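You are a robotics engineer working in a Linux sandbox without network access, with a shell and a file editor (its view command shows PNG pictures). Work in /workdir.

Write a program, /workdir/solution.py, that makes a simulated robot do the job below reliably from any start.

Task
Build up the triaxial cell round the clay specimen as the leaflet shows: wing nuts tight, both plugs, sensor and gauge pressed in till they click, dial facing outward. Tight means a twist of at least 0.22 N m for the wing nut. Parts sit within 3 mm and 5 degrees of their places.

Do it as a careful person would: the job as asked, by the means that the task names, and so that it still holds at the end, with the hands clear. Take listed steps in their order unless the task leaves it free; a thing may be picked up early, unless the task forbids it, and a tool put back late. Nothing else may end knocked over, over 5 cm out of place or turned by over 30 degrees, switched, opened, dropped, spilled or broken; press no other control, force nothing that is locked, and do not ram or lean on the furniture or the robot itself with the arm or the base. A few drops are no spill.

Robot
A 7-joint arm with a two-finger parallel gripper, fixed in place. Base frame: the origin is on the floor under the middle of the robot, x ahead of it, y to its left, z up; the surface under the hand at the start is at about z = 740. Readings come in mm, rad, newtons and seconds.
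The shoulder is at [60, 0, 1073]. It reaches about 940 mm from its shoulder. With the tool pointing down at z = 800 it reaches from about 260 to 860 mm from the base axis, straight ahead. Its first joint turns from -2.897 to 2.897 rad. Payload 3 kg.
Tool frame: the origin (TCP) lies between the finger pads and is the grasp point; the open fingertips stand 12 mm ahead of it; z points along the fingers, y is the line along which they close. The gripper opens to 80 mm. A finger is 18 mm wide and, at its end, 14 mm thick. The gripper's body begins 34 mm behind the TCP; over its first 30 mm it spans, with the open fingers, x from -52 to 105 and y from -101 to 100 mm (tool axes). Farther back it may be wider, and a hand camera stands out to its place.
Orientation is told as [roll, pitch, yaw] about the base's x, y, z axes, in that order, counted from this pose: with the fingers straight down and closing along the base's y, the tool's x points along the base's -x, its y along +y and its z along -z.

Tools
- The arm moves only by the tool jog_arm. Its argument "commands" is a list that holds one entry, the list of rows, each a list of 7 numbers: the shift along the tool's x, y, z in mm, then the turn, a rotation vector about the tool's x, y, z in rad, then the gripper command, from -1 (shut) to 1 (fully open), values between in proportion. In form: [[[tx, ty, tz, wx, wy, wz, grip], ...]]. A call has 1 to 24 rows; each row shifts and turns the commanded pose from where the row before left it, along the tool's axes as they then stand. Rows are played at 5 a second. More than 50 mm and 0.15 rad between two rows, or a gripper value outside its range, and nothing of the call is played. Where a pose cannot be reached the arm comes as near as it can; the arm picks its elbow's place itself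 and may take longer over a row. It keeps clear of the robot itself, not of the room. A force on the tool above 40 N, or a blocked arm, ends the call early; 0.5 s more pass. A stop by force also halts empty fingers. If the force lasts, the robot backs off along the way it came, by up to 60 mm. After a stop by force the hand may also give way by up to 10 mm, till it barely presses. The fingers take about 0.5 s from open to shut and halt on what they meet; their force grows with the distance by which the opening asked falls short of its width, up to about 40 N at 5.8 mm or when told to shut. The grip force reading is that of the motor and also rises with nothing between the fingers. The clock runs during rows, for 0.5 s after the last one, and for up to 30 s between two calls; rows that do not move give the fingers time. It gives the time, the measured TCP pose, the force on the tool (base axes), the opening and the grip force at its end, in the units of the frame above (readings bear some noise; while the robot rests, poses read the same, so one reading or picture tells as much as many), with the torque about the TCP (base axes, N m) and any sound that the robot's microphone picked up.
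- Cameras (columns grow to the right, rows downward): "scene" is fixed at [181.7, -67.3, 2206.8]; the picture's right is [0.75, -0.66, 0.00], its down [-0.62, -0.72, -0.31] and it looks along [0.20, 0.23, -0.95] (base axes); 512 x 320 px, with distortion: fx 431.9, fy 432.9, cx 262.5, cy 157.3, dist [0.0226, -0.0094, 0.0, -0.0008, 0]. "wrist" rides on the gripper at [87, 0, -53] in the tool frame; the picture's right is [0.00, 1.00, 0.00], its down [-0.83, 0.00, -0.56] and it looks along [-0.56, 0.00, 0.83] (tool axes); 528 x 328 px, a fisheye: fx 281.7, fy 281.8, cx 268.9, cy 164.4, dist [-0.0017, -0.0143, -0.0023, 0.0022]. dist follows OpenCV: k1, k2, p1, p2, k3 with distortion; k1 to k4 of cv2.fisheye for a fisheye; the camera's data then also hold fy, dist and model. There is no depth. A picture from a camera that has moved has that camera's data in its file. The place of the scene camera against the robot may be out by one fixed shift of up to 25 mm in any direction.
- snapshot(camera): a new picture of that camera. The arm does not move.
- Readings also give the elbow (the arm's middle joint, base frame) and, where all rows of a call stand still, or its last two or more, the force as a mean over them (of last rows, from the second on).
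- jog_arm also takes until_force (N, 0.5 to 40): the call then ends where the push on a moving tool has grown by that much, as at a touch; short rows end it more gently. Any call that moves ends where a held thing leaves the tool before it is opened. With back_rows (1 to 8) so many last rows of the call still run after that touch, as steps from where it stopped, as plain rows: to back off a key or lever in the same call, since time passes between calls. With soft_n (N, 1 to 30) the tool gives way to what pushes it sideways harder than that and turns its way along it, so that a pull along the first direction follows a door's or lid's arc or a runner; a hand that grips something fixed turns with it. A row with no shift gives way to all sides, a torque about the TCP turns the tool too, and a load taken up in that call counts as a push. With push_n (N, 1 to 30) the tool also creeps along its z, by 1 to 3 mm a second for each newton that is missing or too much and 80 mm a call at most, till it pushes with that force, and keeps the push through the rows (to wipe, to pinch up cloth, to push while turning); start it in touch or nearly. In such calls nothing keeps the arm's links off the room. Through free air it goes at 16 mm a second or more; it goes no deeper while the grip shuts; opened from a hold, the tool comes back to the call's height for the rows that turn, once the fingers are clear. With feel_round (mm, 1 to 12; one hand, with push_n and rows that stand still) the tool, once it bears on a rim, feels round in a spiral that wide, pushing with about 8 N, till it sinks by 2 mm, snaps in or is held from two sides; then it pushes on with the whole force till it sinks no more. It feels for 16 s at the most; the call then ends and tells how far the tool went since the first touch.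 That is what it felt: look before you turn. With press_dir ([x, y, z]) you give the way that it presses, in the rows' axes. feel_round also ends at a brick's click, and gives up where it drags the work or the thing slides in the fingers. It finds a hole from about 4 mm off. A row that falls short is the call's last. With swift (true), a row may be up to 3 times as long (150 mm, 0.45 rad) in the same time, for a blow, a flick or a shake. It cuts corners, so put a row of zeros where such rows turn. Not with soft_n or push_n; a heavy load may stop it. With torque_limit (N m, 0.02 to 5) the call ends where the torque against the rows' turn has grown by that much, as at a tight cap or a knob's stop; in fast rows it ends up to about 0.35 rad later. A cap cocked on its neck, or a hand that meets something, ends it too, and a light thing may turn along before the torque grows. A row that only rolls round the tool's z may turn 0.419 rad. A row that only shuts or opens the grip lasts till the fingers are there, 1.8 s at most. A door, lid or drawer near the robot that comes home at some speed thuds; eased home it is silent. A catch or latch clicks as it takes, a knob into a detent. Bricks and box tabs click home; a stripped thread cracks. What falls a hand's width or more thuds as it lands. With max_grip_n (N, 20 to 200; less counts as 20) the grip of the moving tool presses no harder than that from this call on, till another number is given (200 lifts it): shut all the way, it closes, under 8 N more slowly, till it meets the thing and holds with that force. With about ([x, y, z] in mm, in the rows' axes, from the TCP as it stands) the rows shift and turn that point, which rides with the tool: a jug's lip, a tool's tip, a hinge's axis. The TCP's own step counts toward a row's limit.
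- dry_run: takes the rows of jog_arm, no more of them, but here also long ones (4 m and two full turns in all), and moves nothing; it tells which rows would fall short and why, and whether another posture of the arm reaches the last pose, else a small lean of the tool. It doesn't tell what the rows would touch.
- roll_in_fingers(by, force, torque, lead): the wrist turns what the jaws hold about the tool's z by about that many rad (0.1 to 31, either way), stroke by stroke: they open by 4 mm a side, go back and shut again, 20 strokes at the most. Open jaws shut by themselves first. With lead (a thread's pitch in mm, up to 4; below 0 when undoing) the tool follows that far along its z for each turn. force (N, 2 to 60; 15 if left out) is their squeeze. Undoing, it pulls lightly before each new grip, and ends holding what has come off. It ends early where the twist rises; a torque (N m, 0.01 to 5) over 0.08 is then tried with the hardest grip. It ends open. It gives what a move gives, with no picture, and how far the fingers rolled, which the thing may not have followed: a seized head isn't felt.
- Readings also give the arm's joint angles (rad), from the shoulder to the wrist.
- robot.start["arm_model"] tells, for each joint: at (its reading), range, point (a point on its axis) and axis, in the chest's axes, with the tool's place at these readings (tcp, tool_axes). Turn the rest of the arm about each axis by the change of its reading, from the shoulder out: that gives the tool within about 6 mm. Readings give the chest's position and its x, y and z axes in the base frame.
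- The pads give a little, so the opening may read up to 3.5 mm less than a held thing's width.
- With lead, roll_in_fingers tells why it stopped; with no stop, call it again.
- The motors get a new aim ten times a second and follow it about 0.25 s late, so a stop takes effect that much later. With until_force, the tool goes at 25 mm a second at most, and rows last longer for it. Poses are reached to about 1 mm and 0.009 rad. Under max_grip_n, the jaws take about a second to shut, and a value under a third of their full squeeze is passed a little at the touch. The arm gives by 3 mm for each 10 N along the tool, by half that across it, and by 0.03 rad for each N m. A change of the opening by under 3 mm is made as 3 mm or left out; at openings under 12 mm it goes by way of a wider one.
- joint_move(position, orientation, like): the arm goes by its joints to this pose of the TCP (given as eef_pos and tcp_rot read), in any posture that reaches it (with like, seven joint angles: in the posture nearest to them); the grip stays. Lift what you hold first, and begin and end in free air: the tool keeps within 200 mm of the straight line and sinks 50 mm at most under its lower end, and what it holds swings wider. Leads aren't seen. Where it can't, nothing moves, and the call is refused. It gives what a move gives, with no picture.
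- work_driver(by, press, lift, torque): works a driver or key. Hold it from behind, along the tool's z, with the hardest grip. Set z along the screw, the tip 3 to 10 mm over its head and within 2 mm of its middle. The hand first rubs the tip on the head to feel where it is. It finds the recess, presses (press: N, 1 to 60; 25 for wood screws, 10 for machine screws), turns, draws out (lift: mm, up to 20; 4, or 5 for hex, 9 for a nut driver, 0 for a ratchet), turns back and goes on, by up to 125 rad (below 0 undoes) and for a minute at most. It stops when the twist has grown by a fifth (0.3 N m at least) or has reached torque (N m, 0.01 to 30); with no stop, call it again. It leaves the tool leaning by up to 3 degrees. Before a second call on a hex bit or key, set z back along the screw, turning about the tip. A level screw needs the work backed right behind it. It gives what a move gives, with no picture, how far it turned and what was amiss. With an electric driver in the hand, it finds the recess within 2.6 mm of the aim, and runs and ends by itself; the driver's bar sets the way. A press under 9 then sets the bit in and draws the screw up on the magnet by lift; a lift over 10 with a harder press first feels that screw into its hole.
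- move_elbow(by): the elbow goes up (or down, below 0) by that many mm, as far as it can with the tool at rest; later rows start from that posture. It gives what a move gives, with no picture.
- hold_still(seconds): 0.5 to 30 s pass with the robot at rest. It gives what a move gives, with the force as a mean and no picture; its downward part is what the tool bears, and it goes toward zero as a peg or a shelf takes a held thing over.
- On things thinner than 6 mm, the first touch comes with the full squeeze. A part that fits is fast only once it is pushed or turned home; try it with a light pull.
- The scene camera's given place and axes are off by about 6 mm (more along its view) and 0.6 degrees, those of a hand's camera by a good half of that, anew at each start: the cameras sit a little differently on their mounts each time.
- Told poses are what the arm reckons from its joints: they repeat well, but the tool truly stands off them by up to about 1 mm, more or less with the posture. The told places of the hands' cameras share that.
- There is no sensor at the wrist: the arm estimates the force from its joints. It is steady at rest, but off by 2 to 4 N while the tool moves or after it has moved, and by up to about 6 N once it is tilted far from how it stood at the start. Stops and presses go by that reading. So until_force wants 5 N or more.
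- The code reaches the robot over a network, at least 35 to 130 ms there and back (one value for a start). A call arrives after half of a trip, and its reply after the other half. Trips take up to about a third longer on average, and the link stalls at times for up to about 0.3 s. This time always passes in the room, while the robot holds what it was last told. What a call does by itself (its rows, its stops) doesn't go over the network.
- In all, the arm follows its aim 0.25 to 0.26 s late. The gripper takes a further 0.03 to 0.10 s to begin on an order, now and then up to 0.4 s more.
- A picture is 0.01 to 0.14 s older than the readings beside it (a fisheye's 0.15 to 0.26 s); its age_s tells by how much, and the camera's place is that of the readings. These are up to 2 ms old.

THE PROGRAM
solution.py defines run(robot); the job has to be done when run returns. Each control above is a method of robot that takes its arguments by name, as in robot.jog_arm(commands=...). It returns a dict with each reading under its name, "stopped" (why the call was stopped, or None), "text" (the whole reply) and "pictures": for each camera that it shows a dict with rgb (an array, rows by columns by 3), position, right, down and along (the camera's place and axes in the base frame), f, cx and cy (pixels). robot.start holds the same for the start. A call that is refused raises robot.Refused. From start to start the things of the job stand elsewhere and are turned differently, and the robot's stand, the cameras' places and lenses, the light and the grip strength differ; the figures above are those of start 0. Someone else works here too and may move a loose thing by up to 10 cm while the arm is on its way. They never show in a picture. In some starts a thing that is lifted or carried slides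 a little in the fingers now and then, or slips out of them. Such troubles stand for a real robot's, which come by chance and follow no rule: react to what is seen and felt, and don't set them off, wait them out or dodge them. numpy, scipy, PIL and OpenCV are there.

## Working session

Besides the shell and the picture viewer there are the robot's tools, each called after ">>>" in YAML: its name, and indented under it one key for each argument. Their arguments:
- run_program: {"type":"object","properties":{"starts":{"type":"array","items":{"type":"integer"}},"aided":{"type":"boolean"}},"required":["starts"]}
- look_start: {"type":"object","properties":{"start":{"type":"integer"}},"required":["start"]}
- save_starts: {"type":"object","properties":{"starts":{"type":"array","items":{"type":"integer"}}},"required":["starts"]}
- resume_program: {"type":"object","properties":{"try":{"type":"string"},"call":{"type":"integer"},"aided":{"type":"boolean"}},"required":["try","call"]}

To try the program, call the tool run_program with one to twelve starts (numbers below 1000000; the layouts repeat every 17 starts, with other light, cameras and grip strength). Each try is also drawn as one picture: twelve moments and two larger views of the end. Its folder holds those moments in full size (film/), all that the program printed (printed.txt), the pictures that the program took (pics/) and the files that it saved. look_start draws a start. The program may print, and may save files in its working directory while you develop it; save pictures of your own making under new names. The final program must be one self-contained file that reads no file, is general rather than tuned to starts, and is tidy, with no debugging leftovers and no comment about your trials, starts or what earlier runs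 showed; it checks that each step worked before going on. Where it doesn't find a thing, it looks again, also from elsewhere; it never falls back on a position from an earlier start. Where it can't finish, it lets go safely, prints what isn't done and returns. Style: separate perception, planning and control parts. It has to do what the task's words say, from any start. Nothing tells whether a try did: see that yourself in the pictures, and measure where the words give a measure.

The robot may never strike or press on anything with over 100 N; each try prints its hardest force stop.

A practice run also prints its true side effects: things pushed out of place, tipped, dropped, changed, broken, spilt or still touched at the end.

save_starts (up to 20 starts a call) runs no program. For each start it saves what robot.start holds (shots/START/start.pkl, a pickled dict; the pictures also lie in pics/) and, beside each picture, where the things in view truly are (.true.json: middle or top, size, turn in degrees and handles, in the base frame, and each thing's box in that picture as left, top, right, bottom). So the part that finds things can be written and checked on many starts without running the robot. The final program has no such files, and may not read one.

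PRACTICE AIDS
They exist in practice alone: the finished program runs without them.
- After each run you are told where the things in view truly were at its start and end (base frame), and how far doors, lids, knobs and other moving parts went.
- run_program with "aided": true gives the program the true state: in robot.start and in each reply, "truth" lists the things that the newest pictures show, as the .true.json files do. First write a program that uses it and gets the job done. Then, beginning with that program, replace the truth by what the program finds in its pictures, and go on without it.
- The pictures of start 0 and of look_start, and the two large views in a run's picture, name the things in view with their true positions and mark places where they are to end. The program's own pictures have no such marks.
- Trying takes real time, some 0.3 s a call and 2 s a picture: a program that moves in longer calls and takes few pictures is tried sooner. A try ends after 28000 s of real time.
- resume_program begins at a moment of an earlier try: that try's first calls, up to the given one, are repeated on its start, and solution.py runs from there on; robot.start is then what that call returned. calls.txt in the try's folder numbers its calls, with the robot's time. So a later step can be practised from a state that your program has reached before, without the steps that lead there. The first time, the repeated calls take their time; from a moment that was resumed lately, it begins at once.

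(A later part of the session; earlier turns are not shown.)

```bash
cd /workdir; cat src/s30_picture.py src/s32_fit.py
```

```text
# ============================================================================
# Perception, 1: the wrist camera and its pictures
# ============================================================================

class Camera:
    """The wrist camera: its fisheye lens, its seat on the hand and the colour that it gives to grey."""

    def __init__(self, shot, tool):
        self.focal, self.centre = np.array([shot["f"], shot["fy"]]), np.array([shot["cx"], shot["cy"]])
        self.bend, self.size = np.r_[np.array(shot["dist"])[::-1], 1.0], np.array(shot["rgb"].shape[1::-1])
        axes = Rotation.from_matrix(np.c_[shot["right"], shot["down"], shot["along"]]).as_matrix()
        self.told = self.mount = inverse(tool) @ frame(shot["position"], axes)
        self.grey = np.median(shot["rgb"].reshape(-1, 3), axis=0).astype(np.float32)

    def pixels(self, points):
        """Where points, given in the camera's frame, show."""
        off_axis = np.hypot(points[..., 0], points[..., 1]) + 1e-9
        angle = np.arctan2(off_axis, points[..., 2])
        scale = angle * np.polyval(self.bend, np.minimum(angle, 1.3) ** 2) / off_axis
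        return points[..., :2] * scale[..., None] * self.focal + self.centre

    def rays(self, pixels):
        flat = (np.asarray(pixels, float) - self.centre) / self.focal
        bent = np.linalg.norm(flat, axis=-1, keepdims=True) + 1e-12
        angle = bent
        for _ in range(6):
            angle = bent / np.polyval(self.bend, angle ** 2)
        return np.concatenate([flat / bent * np.sin(angle), np.cos(angle)], -1)

    def tints(self, tones, standout):
        """Red, green and blue as logarithms against the bench's grey, and how much the place stands out."""
        return np.concatenate([np.log(np.maximum(np.exp(tones) - 17, 1) / (self.grey + 8)), standout[..., None]], -1)

    def hand_mask(self, opening):
        """Which pixels look past the hand."""
        mask = np.zeros(self.size[::-1], np.uint8)
        cv2.circle(mask, tuple(map(int, self.centre)), int(1.03 * self.focal[0]), 1, -1)
        for solid in FINGER_OUTLINE:
            for side in (1, -1):
                points = (solid.skin(4.0) + (0, opening / 2, 0)) * (1, side, 1)
                pixels = self.pixels(apply(inverse(self.mount), points))
                cv2.fillConvexPoly(mask, cv2.convexHull(np.rint(pixels).astype(np.int32)), 0)
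        return cv2.erode(mask, np.ones((7, 7), np.uint8), borderValue=0)


def sample(image, pixels, method=cv2.INTER_LINEAR):
    """The image's values at pixels given as an array of any shape."""
    flat = np.asarray(pixels, np.float32).reshape(-1, 2)
    padded = np.zeros((len(flat) // 512 + 1, 512, 2), np.float32)
    padded.reshape(-1, 2)[:len(flat)] = flat
    values = cv2.remap(image, padded, None, method, borderMode=cv2.BORDER_CONSTANT)
    return values.reshape((-1,) + image.shape[2:])[:len(flat)].reshape(np.shape(pixels)[:-1] + image.shape[2:])


def edge_field(tones, floor):
    """Edges as vectors of their doubled direction, about 1 long where they stand well over the floor."""
    dx, dy = (cv2.Sobel(tones, cv2.CV_32F, *order, scale=1 / 8) for order in ((1, 0), (0, 1)))
    xx, yy, xy = (cv2.transform(product, np.full((1, 3), 1 / 3)) for product in (dx * dx, dy * dy, dx * dy))
    return cv2.merge([(xx - yy) / (xx + yy + floor ** 2), 2 * xy / (xx + yy + floor ** 2)])


def doubled(normals):
    return np.stack([normals[..., 0] ** 2 - normals[..., 1] ** 2, 2 * normals[..., 0] * normals[..., 1]], -1)


# For each paint: log(red / green) and log(blue / green), how far they stray, and its lightness against the bench.
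PAINTS = {"red": (0.97, -0.17, 0.2, -3, 3), "blue": (-0.35, 0.5, 0.15, -3, 3), "yellow": (0.19, -1.25, 0.2, -3, 3),
          "brass": (0.21, -0.66, 0.1, -3, 3), "wood": (0.33, -0.38, 0.09, -3, 3), "grey": (0.0, 0.0, 0.09, -3, 3),
          "white": (0.04, -0.09, 0.1, 0.2, 3), "black": (0.0, 0.0, 0.15, -3, -0.3), "glass": (-0.07, 0.01, 0.03, -3, 3),
          "steel": (0.0, 0.0, 0.1, -3, 3)}


def likeness(tints, paint):
    """From 0 to 1, how much these tints look like the paint, which may be thinned with grey at its edges."""
    red, blue, stray, darkest, lightest = PAINTS[paint]
    light = tints[..., 1]
    a, b = tints[..., 0] - light, tints[..., 2] - light
    strength = np.clip((a * red + b * blue) / (red ** 2 + blue ** 2 + 1e-9), 0.7, 1.1)
    hue = np.exp(-((a - strength * red) ** 2 + (b - strength * blue) ** 2) / (2 * stray ** 2))
    shade = np.clip(0.5 + np.minimum(light - darkest, lightest - light) / 0.25, 0, 1)
    return hue * shade * (tints[..., 3] if paint == "steel" else 1)


class Picture:
    """One picture of the wrist camera, with the pose that the tool had and the thing that it held."""

    def __init__(self, camera, rgb, tool, opening, load=None):
        self.camera, self.tool, self.opening, self.load = camera, tool, opening, load
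        self.rgb = rgb
        self.tones = np.log(cv2.GaussianBlur(rgb.astype(np.float32), (0, 0), 0.7) + 25)
        self.floor = 0.012 + 3 * float(np.median(np.abs(np.diff(self.tones[::4], axis=1))))
        self.edges = edge_field(self.tones, self.floor)
        contrast = self.tones[..., 1] - np.log(cv2.medianBlur(np.ascontiguousarray(rgb[..., 1]), 71) + 25.0)
        self.standout = np.clip(np.maximum(contrast - 0.02, -contrast - 0.25) / 0.12, 0, 1).astype(np.float32)
        self.softened = {}

    def free(self):
        return self.camera.hand_mask(self.opening)

    @property
    def pose(self):
        return self.tool @ self.camera.mount

    @property
    def eye(self):
        return self.pose[:3, 3]

    def project(self, points):
        return self.camera.pixels(apply(inverse(self.pose), points))

    def shows(self, pixels):
        return sample(self.free, pixels, cv2.INTER_NEAREST) > 0

    def tints_at(self, pixels):
        return self.camera.tints(sample(self.tones, pixels), sample(self.standout, pixels))

    def grain(self, point):
        """How many millimetres a pixel spans at the point."""
        return float(np.linalg.norm(self.eye - point) / self.camera.focal[0])

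    def soft_edges(self, pixels):
        """The edges, spread over about so many pixels."""
        width = max(1, round(2 * pixels)) / 2
        if width not in self.softened:
            self.softened[width] = cv2.GaussianBlur(self.edges * self.free[..., None], (0, 0), width)
        return self.softened[width]

    def slopes(self, points):
        """How the pixels of the points move as the points move along x, y and z."""
        pixels = self.project(points[:, None] + 0.05 * np.eye(4, 3))
        return np.swapaxes(pixels[:, :3] - pixels[:, 3:], 1, 2) / 0.05

    def edge_offsets(self, pixels, normals, reach):
        """How far along each normal the likeliest edge lies, and how clear it is."""
        steps = np.arange(-reach - 1, reach + 1.01, 0.5)
        line = pixels[:, None] + normals[:, None] * steps[:, None]
        along = normals[:, None, ::-1] * (-1, 1)
        profile = sum(sample(self.tones, line + side * along, cv2.INTER_CUBIC) for side in (-1, 0, 1)) / 3
        slope = np.sqrt(((profile[:, 2:] - profile[:, :-2]) ** 2).mean(2))
        before, middle, after, steps = slope[:, :-2], slope[:, 1:-1], slope[:, 2:], steps[2:-2]
        merit = np.sqrt(middle) * (middle >= np.maximum(before, after)) * np.exp(-(steps / reach) ** 2)
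        best = np.arange(len(pixels)), merit.argmax(1)
        a, b, c = before[best], middle[best], after[best]
        offsets = steps[best[1]] + 0.25 * np.clip((a - c) / (a - 2 * b + c - 1e-9), -1, 1)
        return offsets, (merit[best] > 0) * b ** 2 / (b ** 2 + self.floor ** 2)
# ============================================================================
# Perception, 2: fitting shapes to the edges in pictures
# ============================================================================

# How far a thing may lie from where it was thought to be: along x, y and z in mm, then about them in rad.
ON_A_LEVEL = np.array([30.0, 30.0, 1e-3, 1e-5, 1e-5, 1.0])
ANYHOW = np.array([30.0, 30.0, 2.0, 0.3, 0.3, 1.0])


class Outline:
    """The edges of a thing, as far as they should show in a picture."""

    def __init__(self, picture, thing, others=()):
        self.picture = picture
        points, tangents = thing.shape.outline(apply(inverse(thing.pose), picture.eye))
        points, tangents = apply(thing.pose, points), tangents @ thing.pose[:3, :3].T
        pixels = picture.project(points)
        shows = picture.shows(pixels) & ~hidden(points, picture, thing, others)
        self.share = float(shows.mean()) if len(shows) else 0.0
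        self.measure(points[shows], tangents[shows])

    def measure(self, points, tangents):
        self.points, self.pixels = points, self.picture.project(points)
        self.flow = self.picture.slopes(points)
        self.normals = unit(np.einsum("nij,nj->ni", self.flow, tangents))[:, ::-1] * (-1, 1)
        self.slopes = np.einsum("ni,nij->nj", self.normals, self.flow)

    def agreement(self, pixels=None):
        """For each point, up to 1 where the picture has an edge that runs the same way."""
        return (sample(self.picture.edges, self.pixels if pixels is None else pixels) * doubled(self.normals)).sum(-1)

    def runs(self):
        """The root of the agreement on each short run of the outline, which may lie a little off as a whole."""
        if not len(self.points):
            return np.zeros(0)
        slack = min(1.3, 0.6 / self.picture.grain(self.points[0])) * np.vstack([np.zeros(3), circle(8)])[:, None, :2]
        firsts = np.arange(0, len(self.points), 8)
        runs = np.add.reduceat(self.agreement(self.pixels + slack), firsts, axis=1) / 8
        runs = np.sign(runs) * np.sqrt(np.abs(runs))
        return runs[runs.sum(1).argmax()]

    def comb(self, shifts, blur):
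        """The summed agreement for each of many small shifts of the thing, with the edges blurred by so many mm."""
        if not len(self.points):
            return np.zeros(len(shifts))
        every = slice(None, None, 1 + len(self.points) // 150)
        edges = self.picture.soft_edges(blur / self.picture.grain(self.points.mean(0)))
        pixels = self.pixels[every] + np.einsum("nij,mj->mni", self.flow[every], shifts)
        return (sample(edges, pixels) * doubled(self.normals[every])).sum(-1).mean(1) * len(self.points)

    def leverage(self, pivot):
        """How far each point moves across its edge, in pixels, for a shift of the thing and a turn about the pivot."""
        return np.c_[self.slopes, np.cross(self.points - pivot, self.slopes)]


class FingerOutline(Outline):
    """The edges of the two fingers."""

    LINES = [((8.8, 9.3, 7), (8.8, 9.3, -4)), ((8.8, 14.25, 7), (8.8, 14.25, -4)), ((8.8, 2, 9.4), (8.8, 13.2, 9.4)),
             ((9.55, 16.2, -8), (9.55, 23.4, -19)), ((9.55, 8.5, -8), (9.55, 15.6, -19)), ((6, 7.9, -6.2), (-6, 7.9, -6.2))]

    def __init__(self, picture):
        self.picture = picture
        rows = [((p + (0, picture.opening / 2, 0)) * side, unit(np.subtract(b, a)) * side)
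                for side in ((1, 1, 1), (1, -1, 1)) for a, b in self.LINES for p in midpoints(a, b, 1.1)]
        points, tangents = map(np.array, zip(*rows))
        self.measure(apply(picture.tool, points), tangents @ picture.tool[:3, :3].T)


def hidden(points, picture, thing, others):
    """Which points of the thing lie behind one of the others, or behind what the hand holds."""
    eye = picture.eye
    behind, sight = np.zeros(len(points), bool), thing.middle - eye
    for other in [*others, picture.load or thing]:
        nearest = eye + sight * np.clip((other.middle - eye) @ sight / (sight @ sight), 0, 1)
        if other is not thing and np.linalg.norm(other.middle - nearest) < other.shape.size + thing.shape.size:
            into = inverse(other.pose)
            behind |= other.shape.hides(apply(into, points), apply(into, eye))
    return behind


def robust_step(rows, offsets, weights, reach, stiffness, pull):
    """The change that best explains the offsets, when stray ones count little and a prior pulls on it."""
    change = np.zeros(len(pull))
    for _ in range(4):
        trust = 2.5 * weights / (1 + ((offsets - rows @ change) / max(0.5, reach / 3)) ** 2) ** 2
        change = np.linalg.solve(rows.T @ (rows * trust[:, None]) + stiffness, rows.T @ (trust * offsets) + stiffness @ pull)
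    return change


def twist_between(A, B):
    return np.r_[B[:3, 3] - A[:3, 3], turn_vector(B[:3, :3] @ A[:3, :3].T)]


def settle(thing, pictures, others=(), spread=ON_A_LEVEL, axes=np.eye(3), reaches=(4, 3, 2, 1.5, 1.5)):
    """Moves the thing till its outline lies on the edges in the pictures."""
    into = np.kron(np.eye(2), axes.T) / spread[:, None]
    centred = frame(thing.shape.middle)
    first = thing.pose @ centred
    for reach in reaches:
        outlines = [o for o in (Outline(picture, thing, others) for picture in pictures) if len(o.points)]
        if not outlines:
            break
        offsets, weights = np.hstack([o.picture.edge_offsets(o.pixels, o.normals, reach) for o in outlines])
        rows, now = np.vstack([o.leverage(thing.middle) for o in outlines]), thing.pose @ centred
        change = robust_step(rows, offsets, weights, reach, into.T @ into, twist_between(now, first))
        thing.pose = nudged(now, change) @ inverse(centred)
    return thing


def comb(thing, pictures, others, turns, span, step, keep=1):
    """Tries the thing at all shifts within the span and at all these turns. Gives the best few, as new things."""
    steps = np.arange(-round(span / step), round(span / step) + 1) * step
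    shifts = np.array([(x, y, 0) for x in steps for y in steps])
    trials, merits = [], []
    for angle in turns:
        trial = Thing(thing.kind, frame(thing.middle) @ turn_z(angle) @ frame(-thing.middle) @ thing.pose)
        outlines = [Outline(picture, trial, [other for other in others if other is not thing]) for picture in pictures]
        weights = [1 / picture.grain(thing.middle) for picture in pictures]
        merit = np.dot(weights, [outline.comb(shifts, 0.7 * step) for outline in outlines])
        merit /= 20 + np.dot(weights, [len(outline.points) for outline in outlines])
        trial.pose = frame(shifts[merit.argmax()]) @ trial.pose
        trials.append(trial)
        merits.append(merit.max())
    merits = np.array(merits)
    peaks = np.flatnonzero(merits >= np.maximum(np.roll(merits, 1), np.roll(merits, -1)))
    return [trials[k] for k in peaks[np.argsort(-merits[peaks])][:keep]]


def coat_in(picture, thing, others):
    """The tints that the picture has where the thing's painted spots should show, and these spots' paints."""
    points, paints = thing.shape.coat(apply(inverse(thing.pose), picture.eye))
    points = apply(thing.pose, points)
    pixels = picture.project(points)
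    shows = picture.shows(pixels) & ~hidden(points, picture, thing, others)
    return picture.tints_at(pixels[shows]), paints[shows]


class Evidence:
    """How well pictures bear out a thing's edges and its paints, each from 0 to 1, and how much of it they show.

    Faint edges all round count for more than one strong edge.
    """

    def __init__(self, thing, pictures, others=()):
        outlines = [Outline(picture, thing, others) for picture in pictures]
        self.seen, self.edges, self.paint = sum(outline.share for outline in outlines), 0.0, 0.0
        if self.seen > 0.1:
            runs = [outline.runs() for outline in outlines]
            weights = np.repeat([1 / picture.grain(thing.middle) for picture in pictures], list(map(len, runs)))
            self.edges = max(0.0, float(np.average(np.concatenate(runs), weights=weights))) ** 2
            tints, paints = map(np.concatenate, zip(*(coat_in(picture, thing, others) for picture in pictures)))
            weights = {paint: (paints == paint).sum() ** 0.25 for paint in set(paints)}
            self.paint = sum(weight * float(likeness(tints[paints == paint], paint).mean())
                             for paint, weight in weights.items()) / (1e-6 + sum(weights.values()))

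    @property
    def merit(self):
        return self.edges * (0.4 + 0.6 * self.paint) * min(1.0, self.seen / 1.5)


def tilted(thing, pictures, others):
    """The thing as it would be if it leaned on something, where the pictures clearly bear that out; else the thing."""
    best, merit = thing, 1.15 * Evidence(thing, pictures, others).merit
    others = [other for other in others if other is not thing]
    for roll in (-0.35, 0.0, 0.35):
        pose = thing.pose @ turn_z(roll)
        trial = Thing(thing.kind, raised(pose, TABLE_Z - apply(pose, thing.shape.skin)[:, 2].min()))
        trial = comb(trial, pictures[:3], others, (-0.25, 0.0, 0.25), 6, 1.5)[0]
        evidence = Evidence(settle(trial, pictures, others, ANYHOW, reaches=(4, 4, 3, 3, 2, 1.5)), pictures, others)
        lowest = apply(trial.pose, trial.shape.skin)[:, 2].min() - TABLE_Z
        if evidence.merit > merit and abs(lowest) < 2.5 and angle_between(trial.pose[2, :3], thing.pose[2, :3]) > 0.1:
            best, merit = trial, evidence.merit
    return best


def best_views(thing, pictures, count=4):
    """The pictures that show the thing largest and most from above."""
    def worth(picture):
        sight = picture.eye - thing.middle
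        corners = apply(thing.pose, thing.shape.skin[::len(thing.shape.skin) // 12])
        return picture.shows(picture.project(corners)).mean() * sight[2] / (sight @ sight)
    return [picture for picture in sorted(pictures, key=worth)[:-count - 1:-1] if worth(picture) > 0]


def align_fingers(camera, pictures):
    """A first correction of the camera's seat: the shift that lays the fingers' outlines on their edges."""
    shifts = np.mgrid[-12:12.1:0.75, -12:12.1:0.75, -14:14.1:2].reshape(3, -1).T
    merit = -0.001 * (shifts ** 2).sum(1)
    for picture in pictures:
        outline = FingerOutline(picture)
        seen = camera.pixels(apply(inverse(picture.pose), outline.points) - shifts[:, None])
        merit += outline.agreement(seen).mean(1)
    camera.mount = camera.mount @ frame(shifts[merit.argmax()])


def calibrate(camera, finger_pictures, sightings, things, reaches=(4, 3, 2, 1.5, 1.5)):
    """Finds the camera's seat on the hand, together with the places of things seen in several pictures."""
    spread = np.r_[[4.0] * 3, [0.01] * 3, np.tile(ON_A_LEVEL, len(sightings))]
    for reach in reaches:
        seen = [(FingerOutline(picture), None) for picture in finger_pictures]
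        seen += [(Outline(picture, thing, things), k) for k, (thing, views) in enumerate(sightings) for picture in views]
        blocks, found = [], []
        for outline, k in seen:
            rows, pose = np.zeros((len(outline.points), len(spread))), outline.picture.pose
            rows[:, :6] = -outline.leverage(pose[:3, 3]) @ np.kron(np.eye(2), pose[:3, :3])
            if k is not None:
                rows[:, 6 * k + 6:6 * k + 12] = outline.leverage(sightings[k][0].pose[:3, 3])
            blocks.append(rows)
            found.append(outline.picture.edge_offsets(outline.pixels, outline.normals, reach))
        pull = np.r_[twist_between(np.eye(4), inverse(camera.mount) @ camera.told), np.zeros(len(spread) - 6)]
        change = robust_step(np.vstack(blocks), *np.hstack(found), reach, np.diag(spread ** -2.0), pull).reshape(-1, 6)
        camera.mount = camera.mount @ nudged(np.eye(4), change[0])
        for (thing, _), twist in zip(sightings, change[1:]):
            thing.pose = nudged(thing.pose, twist)
```

```bash
cd /workdir; cat src/s34_search.py src/s36_bench.py
```

```text
# ============================================================================
# Perception, 3: finding things
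# ============================================================================

def lying(axis_height, roll=0.0):
    return shift(z=axis_height) @ ON_ITS_BACK @ turn_z(roll)


class Rest:
    """A way in which a kind of thing rests, and its look from above at the height where it shows best."""

    def __init__(self, kind, pose, level, headings=1, turns=1, cell=2.4):
        self.kind, self.level, self.cell = kind, level, cell
        self.headings = np.arange(headings) * 2 * math.pi / headings
        self.turns = np.arange(turns) * 2 * math.pi / turns if turns >= headings else np.linspace(-1, 1, turns) * math.pi / headings
        eye = apply(inverse(pose), (0.1, 0.2, 5000))
        (points, tangents), (spots, paints) = SHAPES[kind].outline(eye), SHAPES[kind].coat(eye)
        points, tangents, spots = apply(pose, points), tangents @ pose[:3, :3].T, apply(pose, spots)
        near = (np.abs(points[:, 2] - level) < 5 * cell) & (np.abs(tangents[:, 2]) < 0.9)
        anchor = (points[near].min(0) + points[near].max(0)) * (0.5, 0.5, 0)
        self.pose, self.points = frame(-anchor) @ pose, points[near] - anchor
        self.normals = unit(np.cross(tangents[near], UP))
        near = np.abs(spots[:, 2] - level) < 5 * cell
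        self.spots = {paint: spots[near & (paints == paint)] - anchor for paint in sorted(set(paints[near]))}
        self.size = float(np.hypot(*self.points[:, :2].T).max())

    def kernel(self, points, weights):
        half = int(self.size / self.cell) + 2
        kernel = np.zeros((2 * half + 1, 2 * half + 1), np.float32)
        cells = np.clip(np.rint(points[:, :2] / self.cell).astype(int) + half, 0, 2 * half)
        np.add.at(kernel, (cells[:, 1], cells[:, 0]), weights)
        return kernel

    def merit(self, plan, yaw):
        """For each cell of the plan, how well the thing would fit there with this heading."""
        spin = turn_z(yaw)
        points, ways = apply(spin, self.points), doubled(apply(spin, self.normals)) / len(self.points)
        layers = [(plan.edges[k], self.kernel(points, ways[:, k])) for k in (0, 1)]
        layers += [(plan.busy, self.kernel(points, 0.3 / len(points)))] * (self.kind == "nut")
        total = sum(len(spots) ** 0.25 for spots in self.spots.values())
        layers += [(plan.painted(paint), self.kernel(apply(spin, spots), 0.5 * len(spots) ** -0.75 / total))
                   for paint, spots in self.spots.items()]
        return sum(cv2.filter2D(layer, -1, kernel, borderType=cv2.BORDER_CONSTANT) for layer, kernel in layers)

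    def candidates(self, plan, centre, reach, count):
        """The thing at its likeliest places on the plan."""
        allowed, things = plan.seen & (np.linalg.norm(plan.places - centre[:2], axis=-1) < reach), []
        allowed &= np.linalg.norm(plan.places, axis=-1) > 270
        places, merits = plan.places[allowed], np.array([self.merit(plan, yaw)[allowed] for yaw in self.headings])
        best = merits.max(0)
        least = max(0.03, 0.3 * best.max(initial=0))
        while len(things) < count and best.max(initial=0) > least:
            k = best.argmax()
            things.append(Thing(self.kind, shift(*places[k], TABLE_Z) @ turn_z(self.headings[merits[:, k].argmax()]) @ self.pose))
            best[np.linalg.norm(places - places[k], axis=1) < self.size + 4] = -1
        return things


LEVEL = np.eye(4)
WORK_AREA = (-100, -1000), (1150, 1000)
RESTS = [Rest("base", LEVEL, 22, 60, 5, 4.5), Rest("leaflet", LEVEL, 6, 72, 7, 7.0), Rest("head", LEVEL, 22, 7, 48, 4.5),
         Rest("tray", LEVEL, 6, 48, 5, 4.5), Rest("rack", LEVEL, 22, 60, 5, 4.5),
         Rest("ring", shift(z=RAIL_TOP), 22), Rest("ring", LEVEL, 6), Rest("disc", shift(z=RAIL_TOP), 22), Rest("disc", LEVEL, 6),
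         Rest("wall", LEVEL, WALL_HEIGHT), Rest("wall", LEVEL, 0), Rest("specimen", LEVEL, 75), Rest("cap", LEVEL, 22),
         Rest("gauge", lying(11), 22, 12, 30), Rest("gauge", lying(11, math.pi), 22, 12, 30), Rest("holder", LEVEL, 12),
         Rest("sensor", lying(11), 12, 7, 24), Rest("red plug", lying(9.5), 12, 3, 18), Rest("vent plug", lying(8), 12, 3, 18),
         Rest("nut", lying(9.5), 12, 16, 24), Rest("ram", LEVEL, 75)]


class Plan:
    """Pictures laid together as a view from above, which is true for whatever lies at one height."""

    def __init__(self, pictures, known, window, level, cell):
        self.corner, self.cell = np.array(window[0], float), cell
        columns, rows = 8 * np.ceil(np.subtract(window[1], window[0]) / (8 * cell)).astype(int)
        coarse = np.mgrid[-4.5:rows + 8:8, -4.5:columns + 8:8][::-1].transpose(1, 2, 0) * cell + self.corner
        coarse = np.dstack([coarse, np.full(coarse.shape[:2], TABLE_Z + level)])
        sums = np.zeros((rows, columns, 7), np.float32)
        for picture in pictures:
            sight, pixels = picture.eye - coarse, picture.project(coarse)
            worth = np.maximum(sight[..., 2], 0) ** 4 / (sight ** 2).sum(-1) ** 3 * 300 ** 2
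            left, top, wide, high = cv2.boundingRect((picture.shows(pixels) & (worth > 0.03)).astype(np.uint8))
            if not wide:
                continue
            left, top, right, bottom = max(left - 2, 0), max(top - 2, 0), left + wide + 2, top + high + 2
            spread = np.dstack([pixels, worth])[top:bottom, left:right].astype(np.float32)
            x, y, worth = cv2.split(cv2.resize(spread, None, fx=8, fy=8)[8:-8, 8:-8])
            worth *= cv2.remap(uncovered(picture, known, level), x, y, cv2.INTER_NEAREST)
            tones, standout = (cv2.remap(image, x, y, cv2.INTER_LINEAR, borderMode=cv2.BORDER_REPLICATE)
                               for image in (picture.tones, picture.standout))
            layers = cv2.merge([edge_field(tones, picture.floor * 1.2), tones, standout, np.ones_like(worth)])
            sums[8 * top:8 * top + len(x), 8 * left:8 * left + x.shape[1]] += layers * worth[..., None]
        self.seen = sums[..., 6] > 0.03
        self.places = np.mgrid[:rows, :columns][::-1].transpose(1, 2, 0) * cell + self.corner
        means = sums / np.maximum(sums[..., 6:], 0.03)
        self.edges = cv2.split(cv2.GaussianBlur(means[..., :2], (0, 0), 0.6))
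        self.busy = cv2.magnitude(*self.edges)
        self.tints, self.paints = pictures[0].camera.tints(means[..., 2:5], means[..., 5]), {}

    def painted(self, paint):
        if paint not in self.paints:
            self.paints[paint] = (likeness(self.tints, paint) * self.seen).astype(np.float32)
        return self.paints[paint]


def uncovered(picture, things, level):
    """Which pixels show neither the hand nor one of these things, where it would hide what lies at this level."""
    covered = np.zeros_like(picture.free)
    for thing in things:
        for lump in thing.shape.lumps:
            points = apply(thing.pose, lump)
            seen = apply(inverse(picture.pose), points[points[:, 2] > TABLE_Z + level - 30])
            seen = seen[seen[:, 2] > 0.2 * np.linalg.norm(seen, axis=1)]
            if len(seen) > 2:
                pixels = np.rint(picture.camera.pixels(seen)).astype(np.int32)
                cv2.fillConvexPoly(covered, cv2.convexHull(pixels), 1)
    return picture.free & (1 - cv2.dilate(covered, np.ones((5, 5), np.uint8)))


def overlap(a, b):
    """How deep two things would reach into each other."""
    if np.linalg.norm(a.middle - b.middle) > a.shape.size + b.shape.size:
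        return 0.0
    if a.kind == b.kind and np.linalg.norm(a.middle - b.middle) < 0.7 * a.shape.size:
        return a.shape.size
    small, large = sorted((a, b), key=lambda thing: thing.shape.size)
    return -float(large.shape.distance(apply(inverse(large.pose) @ small.pose, small.shape.skin)).min())


def outside(things, places):
    """How far the places lie outside the part of the bench that the things take up."""
    if len(things) < 4:
        return np.zeros(places.shape[:-1])
    points = np.vstack([apply(thing.pose, thing.shape.skin) for thing in things])
    sides = ConvexHull(points[points[:, 2] < TABLE_Z + 25, :2]).equations
    return functools.reduce(np.maximum, (places[..., :2] @ side[:2] + side[2] for side in sides))


def window_round(centre, reach):
    return np.maximum(centre[:2] - reach, WORK_AREA[0]), np.minimum(centre[:2] + reach, WORK_AREA[1])


def search_ball(pictures, known, centre, reach):
    """The polished ball has no outline to speak of. It shows as a small, sharp glint with little round it."""
    found, cell = [], 0.7 if reach < 50 else 1.5
    plan = Plan(pictures, known, window_round(centre, reach + 25), 9.7, cell)

    def mean(layer, radius, hole=0.0):
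        kernel = disk(radius / cell).astype(np.float32)
        if hole:
            kernel -= np.pad(disk(hole / cell), (len(kernel) - len(disk(hole / cell))) // 2)
        return cv2.filter2D(layer.astype(np.float32), -1, kernel / kernel.sum())

    glint = plan.painted("steel") * np.clip(plan.tints[..., 1] / 0.1 + 1.5, 0, 1)
    core = mean(glint, 4.6)
    roundness = mean(plan.busy, 7) - np.hypot(*(mean(layer, 7) for layer in plan.edges))
    merit = np.sqrt(np.maximum(core * roundness, 0)) * np.exp(-2 * mean(plan.busy, 14, 10)) * mean(plan.seen, 11) ** 3
    merit *= np.linalg.norm(plan.places - centre[:2], axis=-1) < reach
    merit /= 1 + (np.maximum(outside(known, plan.places), 0) / 180) ** 2
    while len(found) < 3 and merit.max() > 0.05:
        near = np.linalg.norm(plan.places - plan.places[np.unravel_index(merit.argmax(), merit.shape)], axis=-1)
        place = np.average(plan.places[near < 6], axis=0, weights=np.maximum(core[near < 6] - 0.7 * core[near < 6].max(), 0))
        found.append((float(merit.max()), Thing("ball", shift(*place, TABLE_Z + 7))))
        merit[near < 20] = 0
    return found


def search(kinds, pictures, known, centre, reach):
    """Everything within reach of the centre that may be of one of these kinds, with its merit, the likeliest first."""
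    if kinds == ["ball"]:
        return search_ball(pictures, known, centre, reach)
    plans, found = {}, []
    window = window_round(centre, reach + max(SHAPES[kind].size for kind in kinds))
    for rest in RESTS:
        if rest.kind in kinds:
            key = rest.level, rest.cell
            plan = plans[key] = plans.get(key) or Plan(pictures, known, window, *key)
            for rough in rest.candidates(plan, centre, reach, 2 + 3 * kinds.count(rest.kind) + 4 * (len(rest.turns) < 9)):
                views = best_views(rough, pictures)
                if not views:
                    continue
                span = 4 + min(0.8 * rest.size, 18) * (len(rest.turns) > 1)
                for thing in comb(rough, views[:3], known, rest.turns, span, 0.5 + 0.55 * rest.cell, 1 + len(rest.turns) // 12):
                    if len(rest.turns) > 1:
                        thing = comb(thing, views[:3], known, np.diff(rest.turns[:2]) * np.linspace(-0.7, 0.7, 5), 3, 1)[0]
                    settle(thing, views, known, reaches=(rest.cell + 0.6, 2, 1.5))
                    if all(overlap(thing, other) < 4 for other in known):
                        found.append((Evidence(thing, views, known).merit, thing))
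    return sorted(found, key=lambda pair: -pair[0])
# ============================================================================
# Perception, 4: what is believed to be on the bench
# ============================================================================

# Things are looked for in rounds, plain ones first, so that they are not taken for the faint ones.
ROUNDS = [["base"], ["leaflet", "head", "rack", "ring", "tray"],
          ["disc", "disc", "specimen", "cap", "gauge", "sensor", "red plug", "vent plug", "holder"],
          ["wall", "nut", "nut", "nut", "nut"], ["ram"], ["ball"]]
LEAST_MERIT = {"leaflet": 0.5, "wall": 0.04, "ram": 0.08, "nut": 0.08}
FURNISHINGS = ("base", "leaflet", "rack", "tray")


def turn_to_vent(head, pictures):
    """The head looks the same after a quarter turn, but for its vent. Turns it so that the vent lies on a dark spot."""
    def darkness(pose):
        points = np.r_[VENT_PLACE, HEAD_TOP] + np.vstack([1.2 * circle(8), 5.5 * circle(8)])
        depths = []
        for picture in pictures:
            pixels = picture.project(apply(pose, points))
            if picture.shows(pixels).all() and not head.shape.hides(points, apply(inverse(pose), picture.eye)).any():
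                spot, round_it = sample(picture.tones, pixels)[:, 2].reshape(2, -1)
                depths.append(np.sort(round_it)[1] - spot.mean())
        return max(depths, default=0.1)
    head.pose = max((head.pose @ turn_z(k * math.pi / 2) for k in range(4)), key=darkness)


def add_details(thing, pictures, others):
    if thing.kind == "head":
        turn_to_vent(thing, pictures)
    if thing.kind in ("nut", "gauge") and not thing.upright:
        thing.pose = tilted(thing, pictures, others).pose


class Bench:
    """The things found so far, and the ways in which new pictures correct them."""

    def __init__(self, camera):
        self.camera, self.things, self.footprint, self.last_seen = camera, [], [], {}

    def all(self, kind):
        return [thing for thing in self.things if thing.kind == kind]

    def one(self, kind):
        return next(iter(self.all(kind)), None)

    def loose(self, kind):
        """Of the things of this kind that are not fitted yet, the one that showed best."""
        return max((thing for thing in self.all(kind) if not thing.fitted), key=lambda thing: thing.merit, default=None)

    def besides(self, thing):
        return [other for other in self.things if other is not thing]

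    def missing(self):
        kinds = sum(ROUNDS, [])
        for thing in self.things:
            kinds.remove(thing.kind)
        return kinds

    def find(self, kinds, pictures, centre, reach):
        """Looks for things of these kinds round the centre, and takes in those that are found."""
        for round_ in ROUNDS:
            wanted = [kind for kind in kinds if kind in round_]
            if not wanted:
                continue
            known = [thing for thing in self.things if thing.kind != "tray" or not {"disc", "ring"} & set(wanted)]
            for merit, thing in search(wanted, pictures, known, centre, reach):
                if (thing.kind in wanted and merit > LEAST_MERIT.get(thing.kind, 0.12)
                        and all(overlap(thing, other) < 4 for other in self.things)):
                    thing.merit = merit
                    add_details(thing, best_views(thing, pictures), self.things)
                    wanted.remove(thing.kind)
                    self.things.append(thing)

    def lose(self, thing):
        self.things.remove(thing)
        self.last_seen[thing.kind] = thing.middle

    def surroundings(self, thing):
        """What a thing can hide behind, or cannot reach into. The tray carries things."""
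        return [other for other in self.besides(thing) if other.kind != "tray" or thing.kind not in ("disc", "ring")]

    def move(self, thing, pose):
        """Whatever is fitted to the cell goes along with its base, and whatever stands in the rack with the rack."""
        change = pose @ inverse(thing.pose)
        for other in self.besides(thing):
            if other.fitted and thing.kind == "base" or other.racked and thing.kind == "rack":
                other.pose = change @ other.pose
        thing.pose = pose

    def confirm(self, thing, pictures):
        """Corrects the pose of a thing that should be about where it was. Tells whether the pictures bear it out."""
        others = self.surroundings(thing)
        if thing.kind == "ball":
            trials = search_ball(pictures, others, thing.middle, 20)
        else:
            trial = settle(Thing(thing.kind, thing.pose), pictures, others)
            trials = [(1.15 * Evidence(trial, pictures, others).merit, trial)]
            if thing.kind not in FURNISHINGS and not thing.fitted and not thing.racked and not thing.upright:
                trials += search([thing.kind], pictures, others, thing.middle, 20)
        merit, best = max(trials, key=lambda pair: pair[0], default=(0.0, thing))
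        self.noted = merit
        if merit < 0.7 * LEAST_MERIT.get(thing.kind, 0.12):
            return False
        if thing.kind in ("nut", "gauge") and not best.leaning and not best.upright:
            best = tilted(best, pictures, others)
        self.move(thing, best.pose)
        return True

    def calibrate_by_fingers(self, pictures):
        align_fingers(self.camera, pictures)
        calibrate(self.camera, pictures, [], [])

    def calibrate_by_base(self, finger_pictures, pictures):
        """Takes the bench's grey from round the base, and refines the camera's seat with the base's many edges."""
        base = self.one("base")
        spots = np.vstack([base.pose[:3, 3] + radius * circle(60) for radius in (160, 220)])
        greys = [sample(p.rgb, p.project(spots))[p.shows(p.project(spots))] for p in pictures]
        self.camera.grey = np.median(np.vstack(greys), axis=0).astype(np.float32)
        calibrate(self.camera, finger_pictures, [(base, best_views(base, pictures, 6))], self.things)

    def calibrate_by_all(self, finger_pictures, pictures):
        plain = [thing for thing in self.things if thing.kind in ("base", "head", "rack", "ring", "disc", "cap", "holder")]
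        calibrate(self.camera, finger_pictures, [(t, best_views(t, pictures, 5)) for t in plain], self.things, (2.5, 2, 1.5))
```

```bash
cd /workdir; cat src/s40_arm.py src/s42_route.py src/s50_holds.py
```

```text
# ============================================================================
# Planning, 1: the arm's kinematics and the room it needs
# ============================================================================

EASY_POSTURE = np.array([0.0, 0.15, 0.0, 2.05, 0.0, 0.95, 0.0])


def stacked(places, axes):
    poses = np.tile(np.eye(4), (len(places), 1, 1))
    poses[:, :3, 3], poses[:, :3, :3] = places, axes
    return poses


def lifted(poses, heights):
    return stacked(poses[:, :3, 3] + np.outer(heights, UP), poses[:, :3, :3])


class Kinematics:
    """Forward and inverse kinematics, for many joint sets at once, from the model that the robot tells."""

    def __init__(self, start):
        model = start["arm_model"]
        self.low, self.high = np.array(model["range"]).T
        points = np.array(model["point"] + [model["tcp"]]) + start["chest position"]
        axes, tool = unit(model["axis"]), np.array(model["tool_axes"]).T
        for k, angle in enumerate(model["at"]):
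            back = turn(-angle * axes[k])[:3, :3]
            points[k + 1:] = (points[k + 1:] - points[k]) @ back.T + points[k]
            axes[k + 1:], tool = axes[k + 1:] @ back.T, back @ tool
        self.shoulder, self.steps, self.axes = points[0], np.diff(points, axis=0), axes
        self.tool = Rotation.from_matrix(tool).as_matrix()
        self.spins = [np.cross(np.eye(3), axis) for axis in axes]

    def links(self, q):
        """For each joint its place and the axes of the link after it, and the place of the TCP."""
        place, axes = np.tile(self.shoulder, (len(q), 1)), np.eye(3)
        places, frames = [], []
        for k, spin in enumerate(self.spins):
            sin, cos = np.sin(q[:, k])[:, None, None], np.cos(q[:, k])[:, None, None]
            axes = axes @ (np.eye(3) + sin * spin + (1 - cos) * (spin @ spin))
            places.append(place)
            frames.append(axes)
            place = place + axes @ self.steps[k]
        return places, frames, place

    def forward(self, q):
        _, frames, tcp = self.links(np.atleast_2d(q))
        return stacked(tcp, frames[-1] @ self.tool)

    def wrist_frames(self, q):
        """The frames of the forearm and of the wrist, both at the sixth joint."""
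        places, frames, _ = self.links(q)
        return [stacked(places[5], frames[k]) for k in (4, 5)]

    def azimuth(self, place):
        return heading(np.asarray(place) - self.shoulder)

    def radius(self, place):
        return float(np.linalg.norm((np.asarray(place) - self.shoulder)[:2]))

    def around(self, azimuth, radius, z):
        return np.r_[self.shoulder[:2] + radius * np.array([math.cos(azimuth), math.sin(azimuth)]), z]

    def first_guesses(self, poses):
        wrist = poses[:, :3, 3] - 200 * poses[:, :3, 2] - self.shoulder
        q = np.tile(EASY_POSTURE, (len(poses), 1))
        q[:, 0] = np.arctan2(wrist[:, 1], wrist[:, 0])
        yaw = np.arctan2(-poses[:, 1, 0] - poses[:, 0, 1], poses[:, 1, 1] - poses[:, 0, 0])
        middle = (self.low[6] + self.high[6]) / 2
        q[:, 6] = np.clip(middle + wrap(q[:, 0] - yaw - middle), self.low[6] + 0.1, self.high[6] - 0.1)
        return q

    def reach(self, poses):
        """Joint angles with the elbow up, and how much room is left: below 0 the pose is out of reach."""
        poses = np.asarray(poses)
        guesses = self.first_guesses(poses)
        q, room = guesses.copy(), np.full(len(poses), -1.0)
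        near = np.linalg.norm(poses[:, :3, 3] - 207 * poses[:, :3, 2] - self.shoulder, axis=1) < 810
        for twist in (0.0, -1.4, 1.4):
            open_ = np.flatnonzero(near & (room < 0.15))
            if len(open_):
                found, left = self.solve(poses[open_], guesses[open_] + twist * np.array([0, 0, 0, 0, 1, 0, -0.8]))
                better = left > room[open_]
                q[open_[better]], room[open_[better]] = found[better], left[better]
        return q, room

    def solve(self, poses, seeds, rounds=30, elbow_pull=0.3):
        poses = np.asarray(poses)
        q = np.array(np.broadcast_to(seeds, (len(poses), 7)), float)
        for step in range(rounds):
            places, frames, tcp = self.links(q)
            twist = Rotation.from_matrix(poses[:, :3, :3] @ np.swapaxes(frames[-1] @ self.tool, 1, 2)).as_rotvec()
            miss = np.c_[(poses[:, :3, 3] - tcp) / 400, twist]
            axes = np.stack([axes @ axis for axes, axis in zip(frames, self.axes)], 1)
            J = np.swapaxes(np.concatenate([np.cross(axes, tcp[:, None] - np.stack(places, 1)) / 400, axes], 2), 1, 2)
            wish = np.clip(self.low + 0.3 - q, 0, None) - np.clip(q - self.high + 0.3, 0, None)
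            wish[:, 2] -= elbow_pull * q[:, 2]
            wish *= step < rounds - 6
            pull = np.linalg.solve(J @ np.swapaxes(J, 1, 2) + 1e-3 * np.eye(6), miss[..., None] - J @ wish[..., None])
            move = wish + (np.swapaxes(J, 1, 2) @ pull)[..., 0]
            q = np.clip(q + move / np.maximum(1, np.abs(move).max(1, keepdims=True) / 0.4), self.low, self.high)
        room = np.minimum(np.minimum(q - self.low, self.high - q).min(1) - 0.04, q[:, 3] - 0.6)
        return q, np.where(np.abs(miss).max(1) < 2e-3, room, -1.0)


class Space:
    """The bench as a map of heights, one cell a millimetre. Where the hand has room, it can also rise freely."""

    MARGINS = (1, 2, 4, 7, 12, 20)
    EXTREMES = np.array([(110.0, 0, -70), (0, 104, -60), (0, -104, -60), (0, 0, 0), (-53, 0, -70), (0, 0, -200)])

    def __init__(self, kinematics, things, headroom):
        """On its way the hand stays over the headroom, in case something is not where it is thought to be."""
        self.kinematics, self.headroom = kinematics, headroom
        points = np.vstack([apply(thing.pose, thing.shape.skin) for thing in things] + [[(500, 0, TABLE_Z)]])
        self.corner = np.floor(points[:, :2].min(0)) - 30
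        cells = np.rint(points[:, :2] - self.corner).astype(int)
        heights = np.zeros(cells.max(0) + 30, np.float32)
        np.maximum.at(heights, (cells[:, 0], cells[:, 1]), (points[:, 2] - TABLE_Z).astype(np.float32))
        heights = cv2.morphologyEx(heights, cv2.MORPH_CLOSE, np.ones((5, 5), np.uint8))
        self.maps, grown = {}, 0
        for margin in self.MARGINS:
            self.maps[margin] = heights = cv2.dilate(heights, disk(margin - grown))
            grown = margin

    def lack(self, poses, points, margin, least=0.0):
        """How far each pose must rise for its points to stand over everything within the margin of them."""
        heights, lacks = self.maps[margin], []
        for chunk in np.array_split(np.asarray(poses, np.float32).reshape(-1, 4, 4), 1 + len(poses) // 100):
            x, y, z = np.swapaxes(chunk[:, :3, :3] @ points.T.astype(np.float32) + chunk[:, :3, 3:], 0, 1)
            rows = np.clip(x - np.float32(self.corner[0] - 0.5), 0, heights.shape[0] - 1).astype(np.intp)
            columns = np.clip(y - np.float32(self.corner[1] - 0.5), 0, heights.shape[1] - 1).astype(np.intp)
            lacks.append((np.maximum(heights[rows, columns], least) - z).max(1, initial=-np.inf) + TABLE_Z)
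        return np.concatenate(lacks)

    def arm_lack(self, q):
        forearm, wrist = self.kinematics.wrist_frames(q)
        return np.maximum(self.lack(forearm, FOREARM_POINTS, 12), self.lack(wrist, WRIST_POINTS, 12))

    def crowds_robot(self, poses):
        offsets = (poses[:, :2, :3] @ self.EXTREMES.T + poses[:, :2, 3:]) - self.kinematics.shoulder[:2, None]
        return np.linalg.norm(offsets, axis=1).min(1) < 190

    def grade(self, poses, fingers):
        """From 0, where the hand would touch something, to 4, where it has ample room."""
        grades, left = np.zeros(len(poses), int), np.flatnonzero(~self.crowds_robot(poses))
        for grade, (near, far) in enumerate(((1, 4), (2, 4), (4, 7), (7, 12)), 1):
            left = left[self.lack(poses[left], fingers, near) < 0.0]
            left = left[self.lack(poses[left], HAND_POINTS, far) < -1.5 * grade]
            grades[left] = grade
        return grades

    def cruise_lack(self, poses, carried):
        """How far the poses must rise for the hand to travel safely. The points of fingers and load are carried."""
        return np.maximum(0, self.lack(poses, np.vstack([HAND_POINTS, carried]), 20, self.headroom) + 15)
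# ============================================================================
# Planning, 2: ways through the air, and places to look from
# ============================================================================

def upper_hull(values):
    """The least concave run of values that nowhere lies under these."""
    corners = [0]
    while corners[-1] < len(values) - 1:
        last = corners[-1]
        slopes = (values[last + 1:] - values[last]) / np.arange(1, len(values) - last)
        corners.append(last + 1 + int(slopes.argmax()))
    return np.interp(np.arange(len(values)), corners, values[corners])


def routes(space, joints, start, goal, carried):
    """Ways from the start up, over everything on the bench and down to the goal: the most direct one first."""
    kinematics = space.kinematics
    ends = [q[0] for q, room in (kinematics.reach([goal]), kinematics.solve([goal], joints, 40)) if room[0] > -0.5]
    for end, pull in itertools.product(ends, (0.0, 0.4, 0.8)):
        count = 3 + int(max(np.abs(end - joints).max() / 0.07, gap(start, goal)[0] / 15) + 20 * pull)
        shares = np.linspace(0, 1, count)[:, None]
        q = joints + shares * (end - joints)
        q[:, 1:6] += pull * np.sin(math.pi * shares) * (EASY_POSTURE[1:6] - q[:, 1:6])
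        poses = kinematics.forward(q)
        poses[0], poses[-1] = start, goal
        heights = upper_hull(poses[:, 2, 3] + np.maximum(space.cruise_lack(poses, carried), space.arm_lack(q) + 20))
        poses = lifted(poses, heights - poses[:, 2, 3])
        if kinematics.solve(poses, q)[1].min() > -0.2 and not space.crowds_robot(poses[2:-2]).any():
            yield [*poses, goal]


def ring_of_views(kinematics, azimuths, radius, lean):
    """High views that sweep over the bench, clear of anything that may stand on it."""
    return [tool_pose(kinematics.around(azimuth, radius, TABLE_Z + 290), azimuth, lean)
            for azimuth in azimuths if abs(azimuth) < math.radians(101)]


def close_view(space, spot, side=0.0):
    """A low view down on the spot, or None. The camera is on the robot's side of it, or that much to one side."""
    kinematics = space.kinematics
    azimuth, radius = kinematics.azimuth(spot), kinematics.radius(spot)
    place = kinematics.around(azimuth, np.clip(radius, 330, 760), spot[2] + 110)
    lean = float(np.clip((radius - 730) / 350, 0, 0.5))
    swings = np.array([0, -0.5, 0.5, -1.0, 1.0])
    poses = np.array([tool_pose(place, azimuth, lean) @ turn_z(side + swing) for swing in swings])
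    rises = space.cruise_lack(poses, finger_points(80))
    poses = lifted(poses, rises)
    fine = (kinematics.reach(poses)[1] > 0.05) & ~space.crowds_robot(poses)
    return poses[np.where(fine, rises + 25 * np.abs(swings), np.inf).argmin()] if fine.any() else None


def tour(spots, start, apart=85.0):
    """A few places such that each spot is near one of them, in an order that makes a short way."""
    spots, stops = np.array(spots), []
    while len(spots):
        near = np.linalg.norm(spots[:, None, :2] - spots[:, :2], axis=2) < apart
        group = near[near.sum(1).argmax()]
        stops.append(spots[group].mean(0))
        spots = spots[~group]
    ordered = [start]
    while stops:
        ordered.append(stops.pop(int(np.argmin([np.linalg.norm(stop - ordered[-1]) for stop in stops]))))
    return ordered[1:]
# ============================================================================
# Planning, 3: ways to hold each part
# ============================================================================

CLOSING_ALONG_X = turn_z(math.pi / 2) @ FINGERS_DOWN
TIP_ROOM = 1.0

# For each part: the opening on it, the height of the fingertips over its foot, and the height of its axis when it lies.
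GRIPS = {"ring": (64.3, -3.2, None), "disc": (38.0, 1.0, None), "specimen": (38.0, 52.0, 19.0), "cap": (38.0, 2.8, 19.0),
         "ball": (14.0, -5.6, None), "wall": (66.3, 129.8, None), "head": (32.0, 20.8, None), "nut": (45.6, 3.0, 9.5),
         "ram": (22.0, 56.0, 11.0), "vent plug": (16.0, 9.5, 8.0), "red plug": (19.0, 14.0, 9.5),
         "sensor": (22.0, 34.0, 11.0), "gauge": (50.0, 39.5, 11.0)}
HELD_FROM_INSIDE = {"ring": 70.0, "wall": 80.0}
GENTLE = {"specimen": 20.0, "ball": 20.0}


class Hold:
    """The tool's pose in a part's frame, and the opening that the fingers have on the part.

    Only an exact hold fixes the part well enough to put it into something.
    """

    def __init__(self, kind, pose, width, exact, cost):
        self.kind, self.pose, self.width, self.exact, self.cost = kind, pose, width, exact, cost

    def slack(self, spare):
        """The opening that leaves so much room to the part."""
        return self.width - 1.4 * spare if self.kind in HELD_FROM_INSIDE else min(80.0, self.width + spare)

    def takes(self, width):
        """Whether this reading of the opening fits the hold. The pads give a little."""
        return -4 < width - self.width < 2 if self.exact else 4 < width < self.width + 4

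    def clears(self, shape):
        fingers = shape.distance(apply(self.pose, finger_points(self.slack(6))))
        return fingers.min() > 1 and shape.distance(apply(self.pose, HAND_POINTS)).min() > 3


def tip_drop(lean):
    """How far the lowest corner of a fingertip lies under the TCP."""
    return TIP_AHEAD * abs(math.cos(lean)) + 8.8 * abs(math.sin(lean))


def pinches(kind, centre, lean, width, exact=True, cost=0.0):
    """A pinch along the x of the centre's frame, leaning from its z toward its -y, with the camera on either side."""
    return [Hold(kind, centre @ turn_x(lean) @ CLOSING_ALONG_X @ turn_z(flip), width, exact, cost) for flip in (0, math.pi)]


def standing_holds(kind):
    width, tips, _ = GRIPS[kind]
    holds = []
    for lean in np.radians((0, 8, 16, 24, 32, 40, 50)[:4 if kind in HELD_FROM_INSIDE else 7]):
        cost = 6 * lean ** 2
        if kind == "nut":
            holds += pinches(kind, shift(z=2 + tip_drop(lean)) @ turn_z(math.pi / 2), lean, 19.0, lean == 0, cost)
        else:
            holds += pinches(kind, shift(z=tips + tip_drop(lean)), lean, width, cost=cost)
        if kind == "ring":
            holds += pinches(kind, shift(z=0.7 + tip_drop(lean)), lean, width, cost=cost + 3)
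    return holds


def over_the_bench(kind, tilt):
    """How far the TCP stays over the axis of a lying part, for the fingertips to clear the bench."""
    return max(0.0, tip_drop(tilt) + TIP_ROOM - GRIPS[kind][2])


def lying_holds(kind, rises=(0.0,)):
    """Holds across a part that lies with its -y upward."""
    width, tips, _ = GRIPS[kind]
    holds = []
    for tilt, rise in itertools.product(np.radians((-50, -40, -30, -15, 0, 15, 30, 40, 50)), rises):
        lean, cost = math.pi / 2 + tilt, 1.0 + 2.5 * rise + abs(tilt)
        above = shift(y=-over_the_bench(kind, tilt) - rise)
        if kind == "gauge":
            for about in np.radians(range(-90, 90, 30)):
                holds += pinches(kind, above @ shift(z=53.6) @ turn_y(about), lean, width, cost=cost + 3 * abs(about))
        elif kind == "nut":
            holds += pinches(kind, above @ shift(z=18), lean, width, False, cost)
        else:
            holds += pinches(kind, above @ shift(z=tips + tip_drop(lean)), lean, width, cost=cost)
    return holds


@functools.cache
def makeshift_holds(kind):
    """Rough holds from all sides of a lying part, for want of room: wherever the pads would bear against each other."""
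    shape, holds = SHAPES[kind], []
    skin = cloud(shape.hull, 1.0)
    for about, tilt in itertools.product(np.radians(range(0, 180, 15)), np.radians(range(-45, 46, 15))):
        for side in np.arange(-5, 6) * max(4.0, shape.size / 6):
            centre = shift(0, -over_the_bench(kind, tilt), shape.middle[2]) @ turn_y(about) @ shift(z=side)
            points = apply(inverse(centre @ turn_x(math.pi / 2 + tilt) @ CLOSING_ALONG_X), skin)
            narrow, met, wide = (points[(np.abs(points[:, 0]) < 9 + more) & (points[:, 2] < TIP_AHEAD + more)] for more in (-2, 0, 2))
            if len(narrow) < 50:
                continue
            low, high = met[:, 1].min(), met[:, 1].max()
            left, right = met[met[:, 1] < low + 0.3, ::2], met[met[:, 1] > high - 0.3, ::2]
            skew = np.linalg.norm(left[:, None] - right, axis=2).min() / (high - low)
            steep = np.ptp(wide[:, 1]) - np.ptp(narrow[:, 1])
            if skew < 0.4 and steep < 3.2 and 6 < high - low < 72:
                cost = 4 + 15 * skew + 2 * steep + abs(tilt) + 0.1 * abs(side)
                holds += pinches(kind, centre @ shift(-(low + high) / 2), math.pi / 2 + tilt, round(high - low), False, cost)
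    return holds


def spun(holds, change, exact=True):
    return [Hold(hold.kind, change @ hold.pose, hold.width, hold.exact and exact, hold.cost) for hold in holds]


def levelled(part):
    """The pose that a lying part would have if it did not lean on anything, turned about where it is pinched."""
    up = part.pose[:3, 1] * np.sign(part.pose[2, 1])
    pivot = frame(apply(part.pose, (0, 0, 53.6 if part.kind == "gauge" else 17.5)))
    pose = pivot @ turn(unit(np.cross(up, UP)) * angle_between(up, UP)) @ inverse(pivot) @ part.pose
    return raised(pose, TABLE_Z + GRIPS[part.kind][2] - pose[2, 3])


def holds_for(part):
    """The usual holds for the part and the makeshift ones, as far as only the fingers' pads meet it."""
    kind, usual, makeshift = part.kind, standing_holds(part.kind), []
    if GRIPS[kind][2]:
        usual += lying_holds(kind, (0.0, 2.5, 5.0) if part.leaning and kind == "gauge" else (0.0,))
        makeshift += [] if part.upright else makeshift_holds(kind)
    if kind in ("nut", "gauge"):
        usual, makeshift = usual + spun(usual, turn_z(math.pi)), makeshift + spun(makeshift, turn_z(math.pi))
        if part.leaning:
            level = inverse(part.pose) @ levelled(part)
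            usual += spun(lying_holds(kind), level, False) + spun(lying_holds(kind), level @ turn_z(math.pi), False)
            makeshift = spun(makeshift, level)
    if kind == "head":
        usual = [hold for angle in np.radians(range(0, 360, 15)) for hold in spun(usual, turn_z(angle))]
    return [hold for hold in usual if hold.clears(part.shape)], makeshift
```

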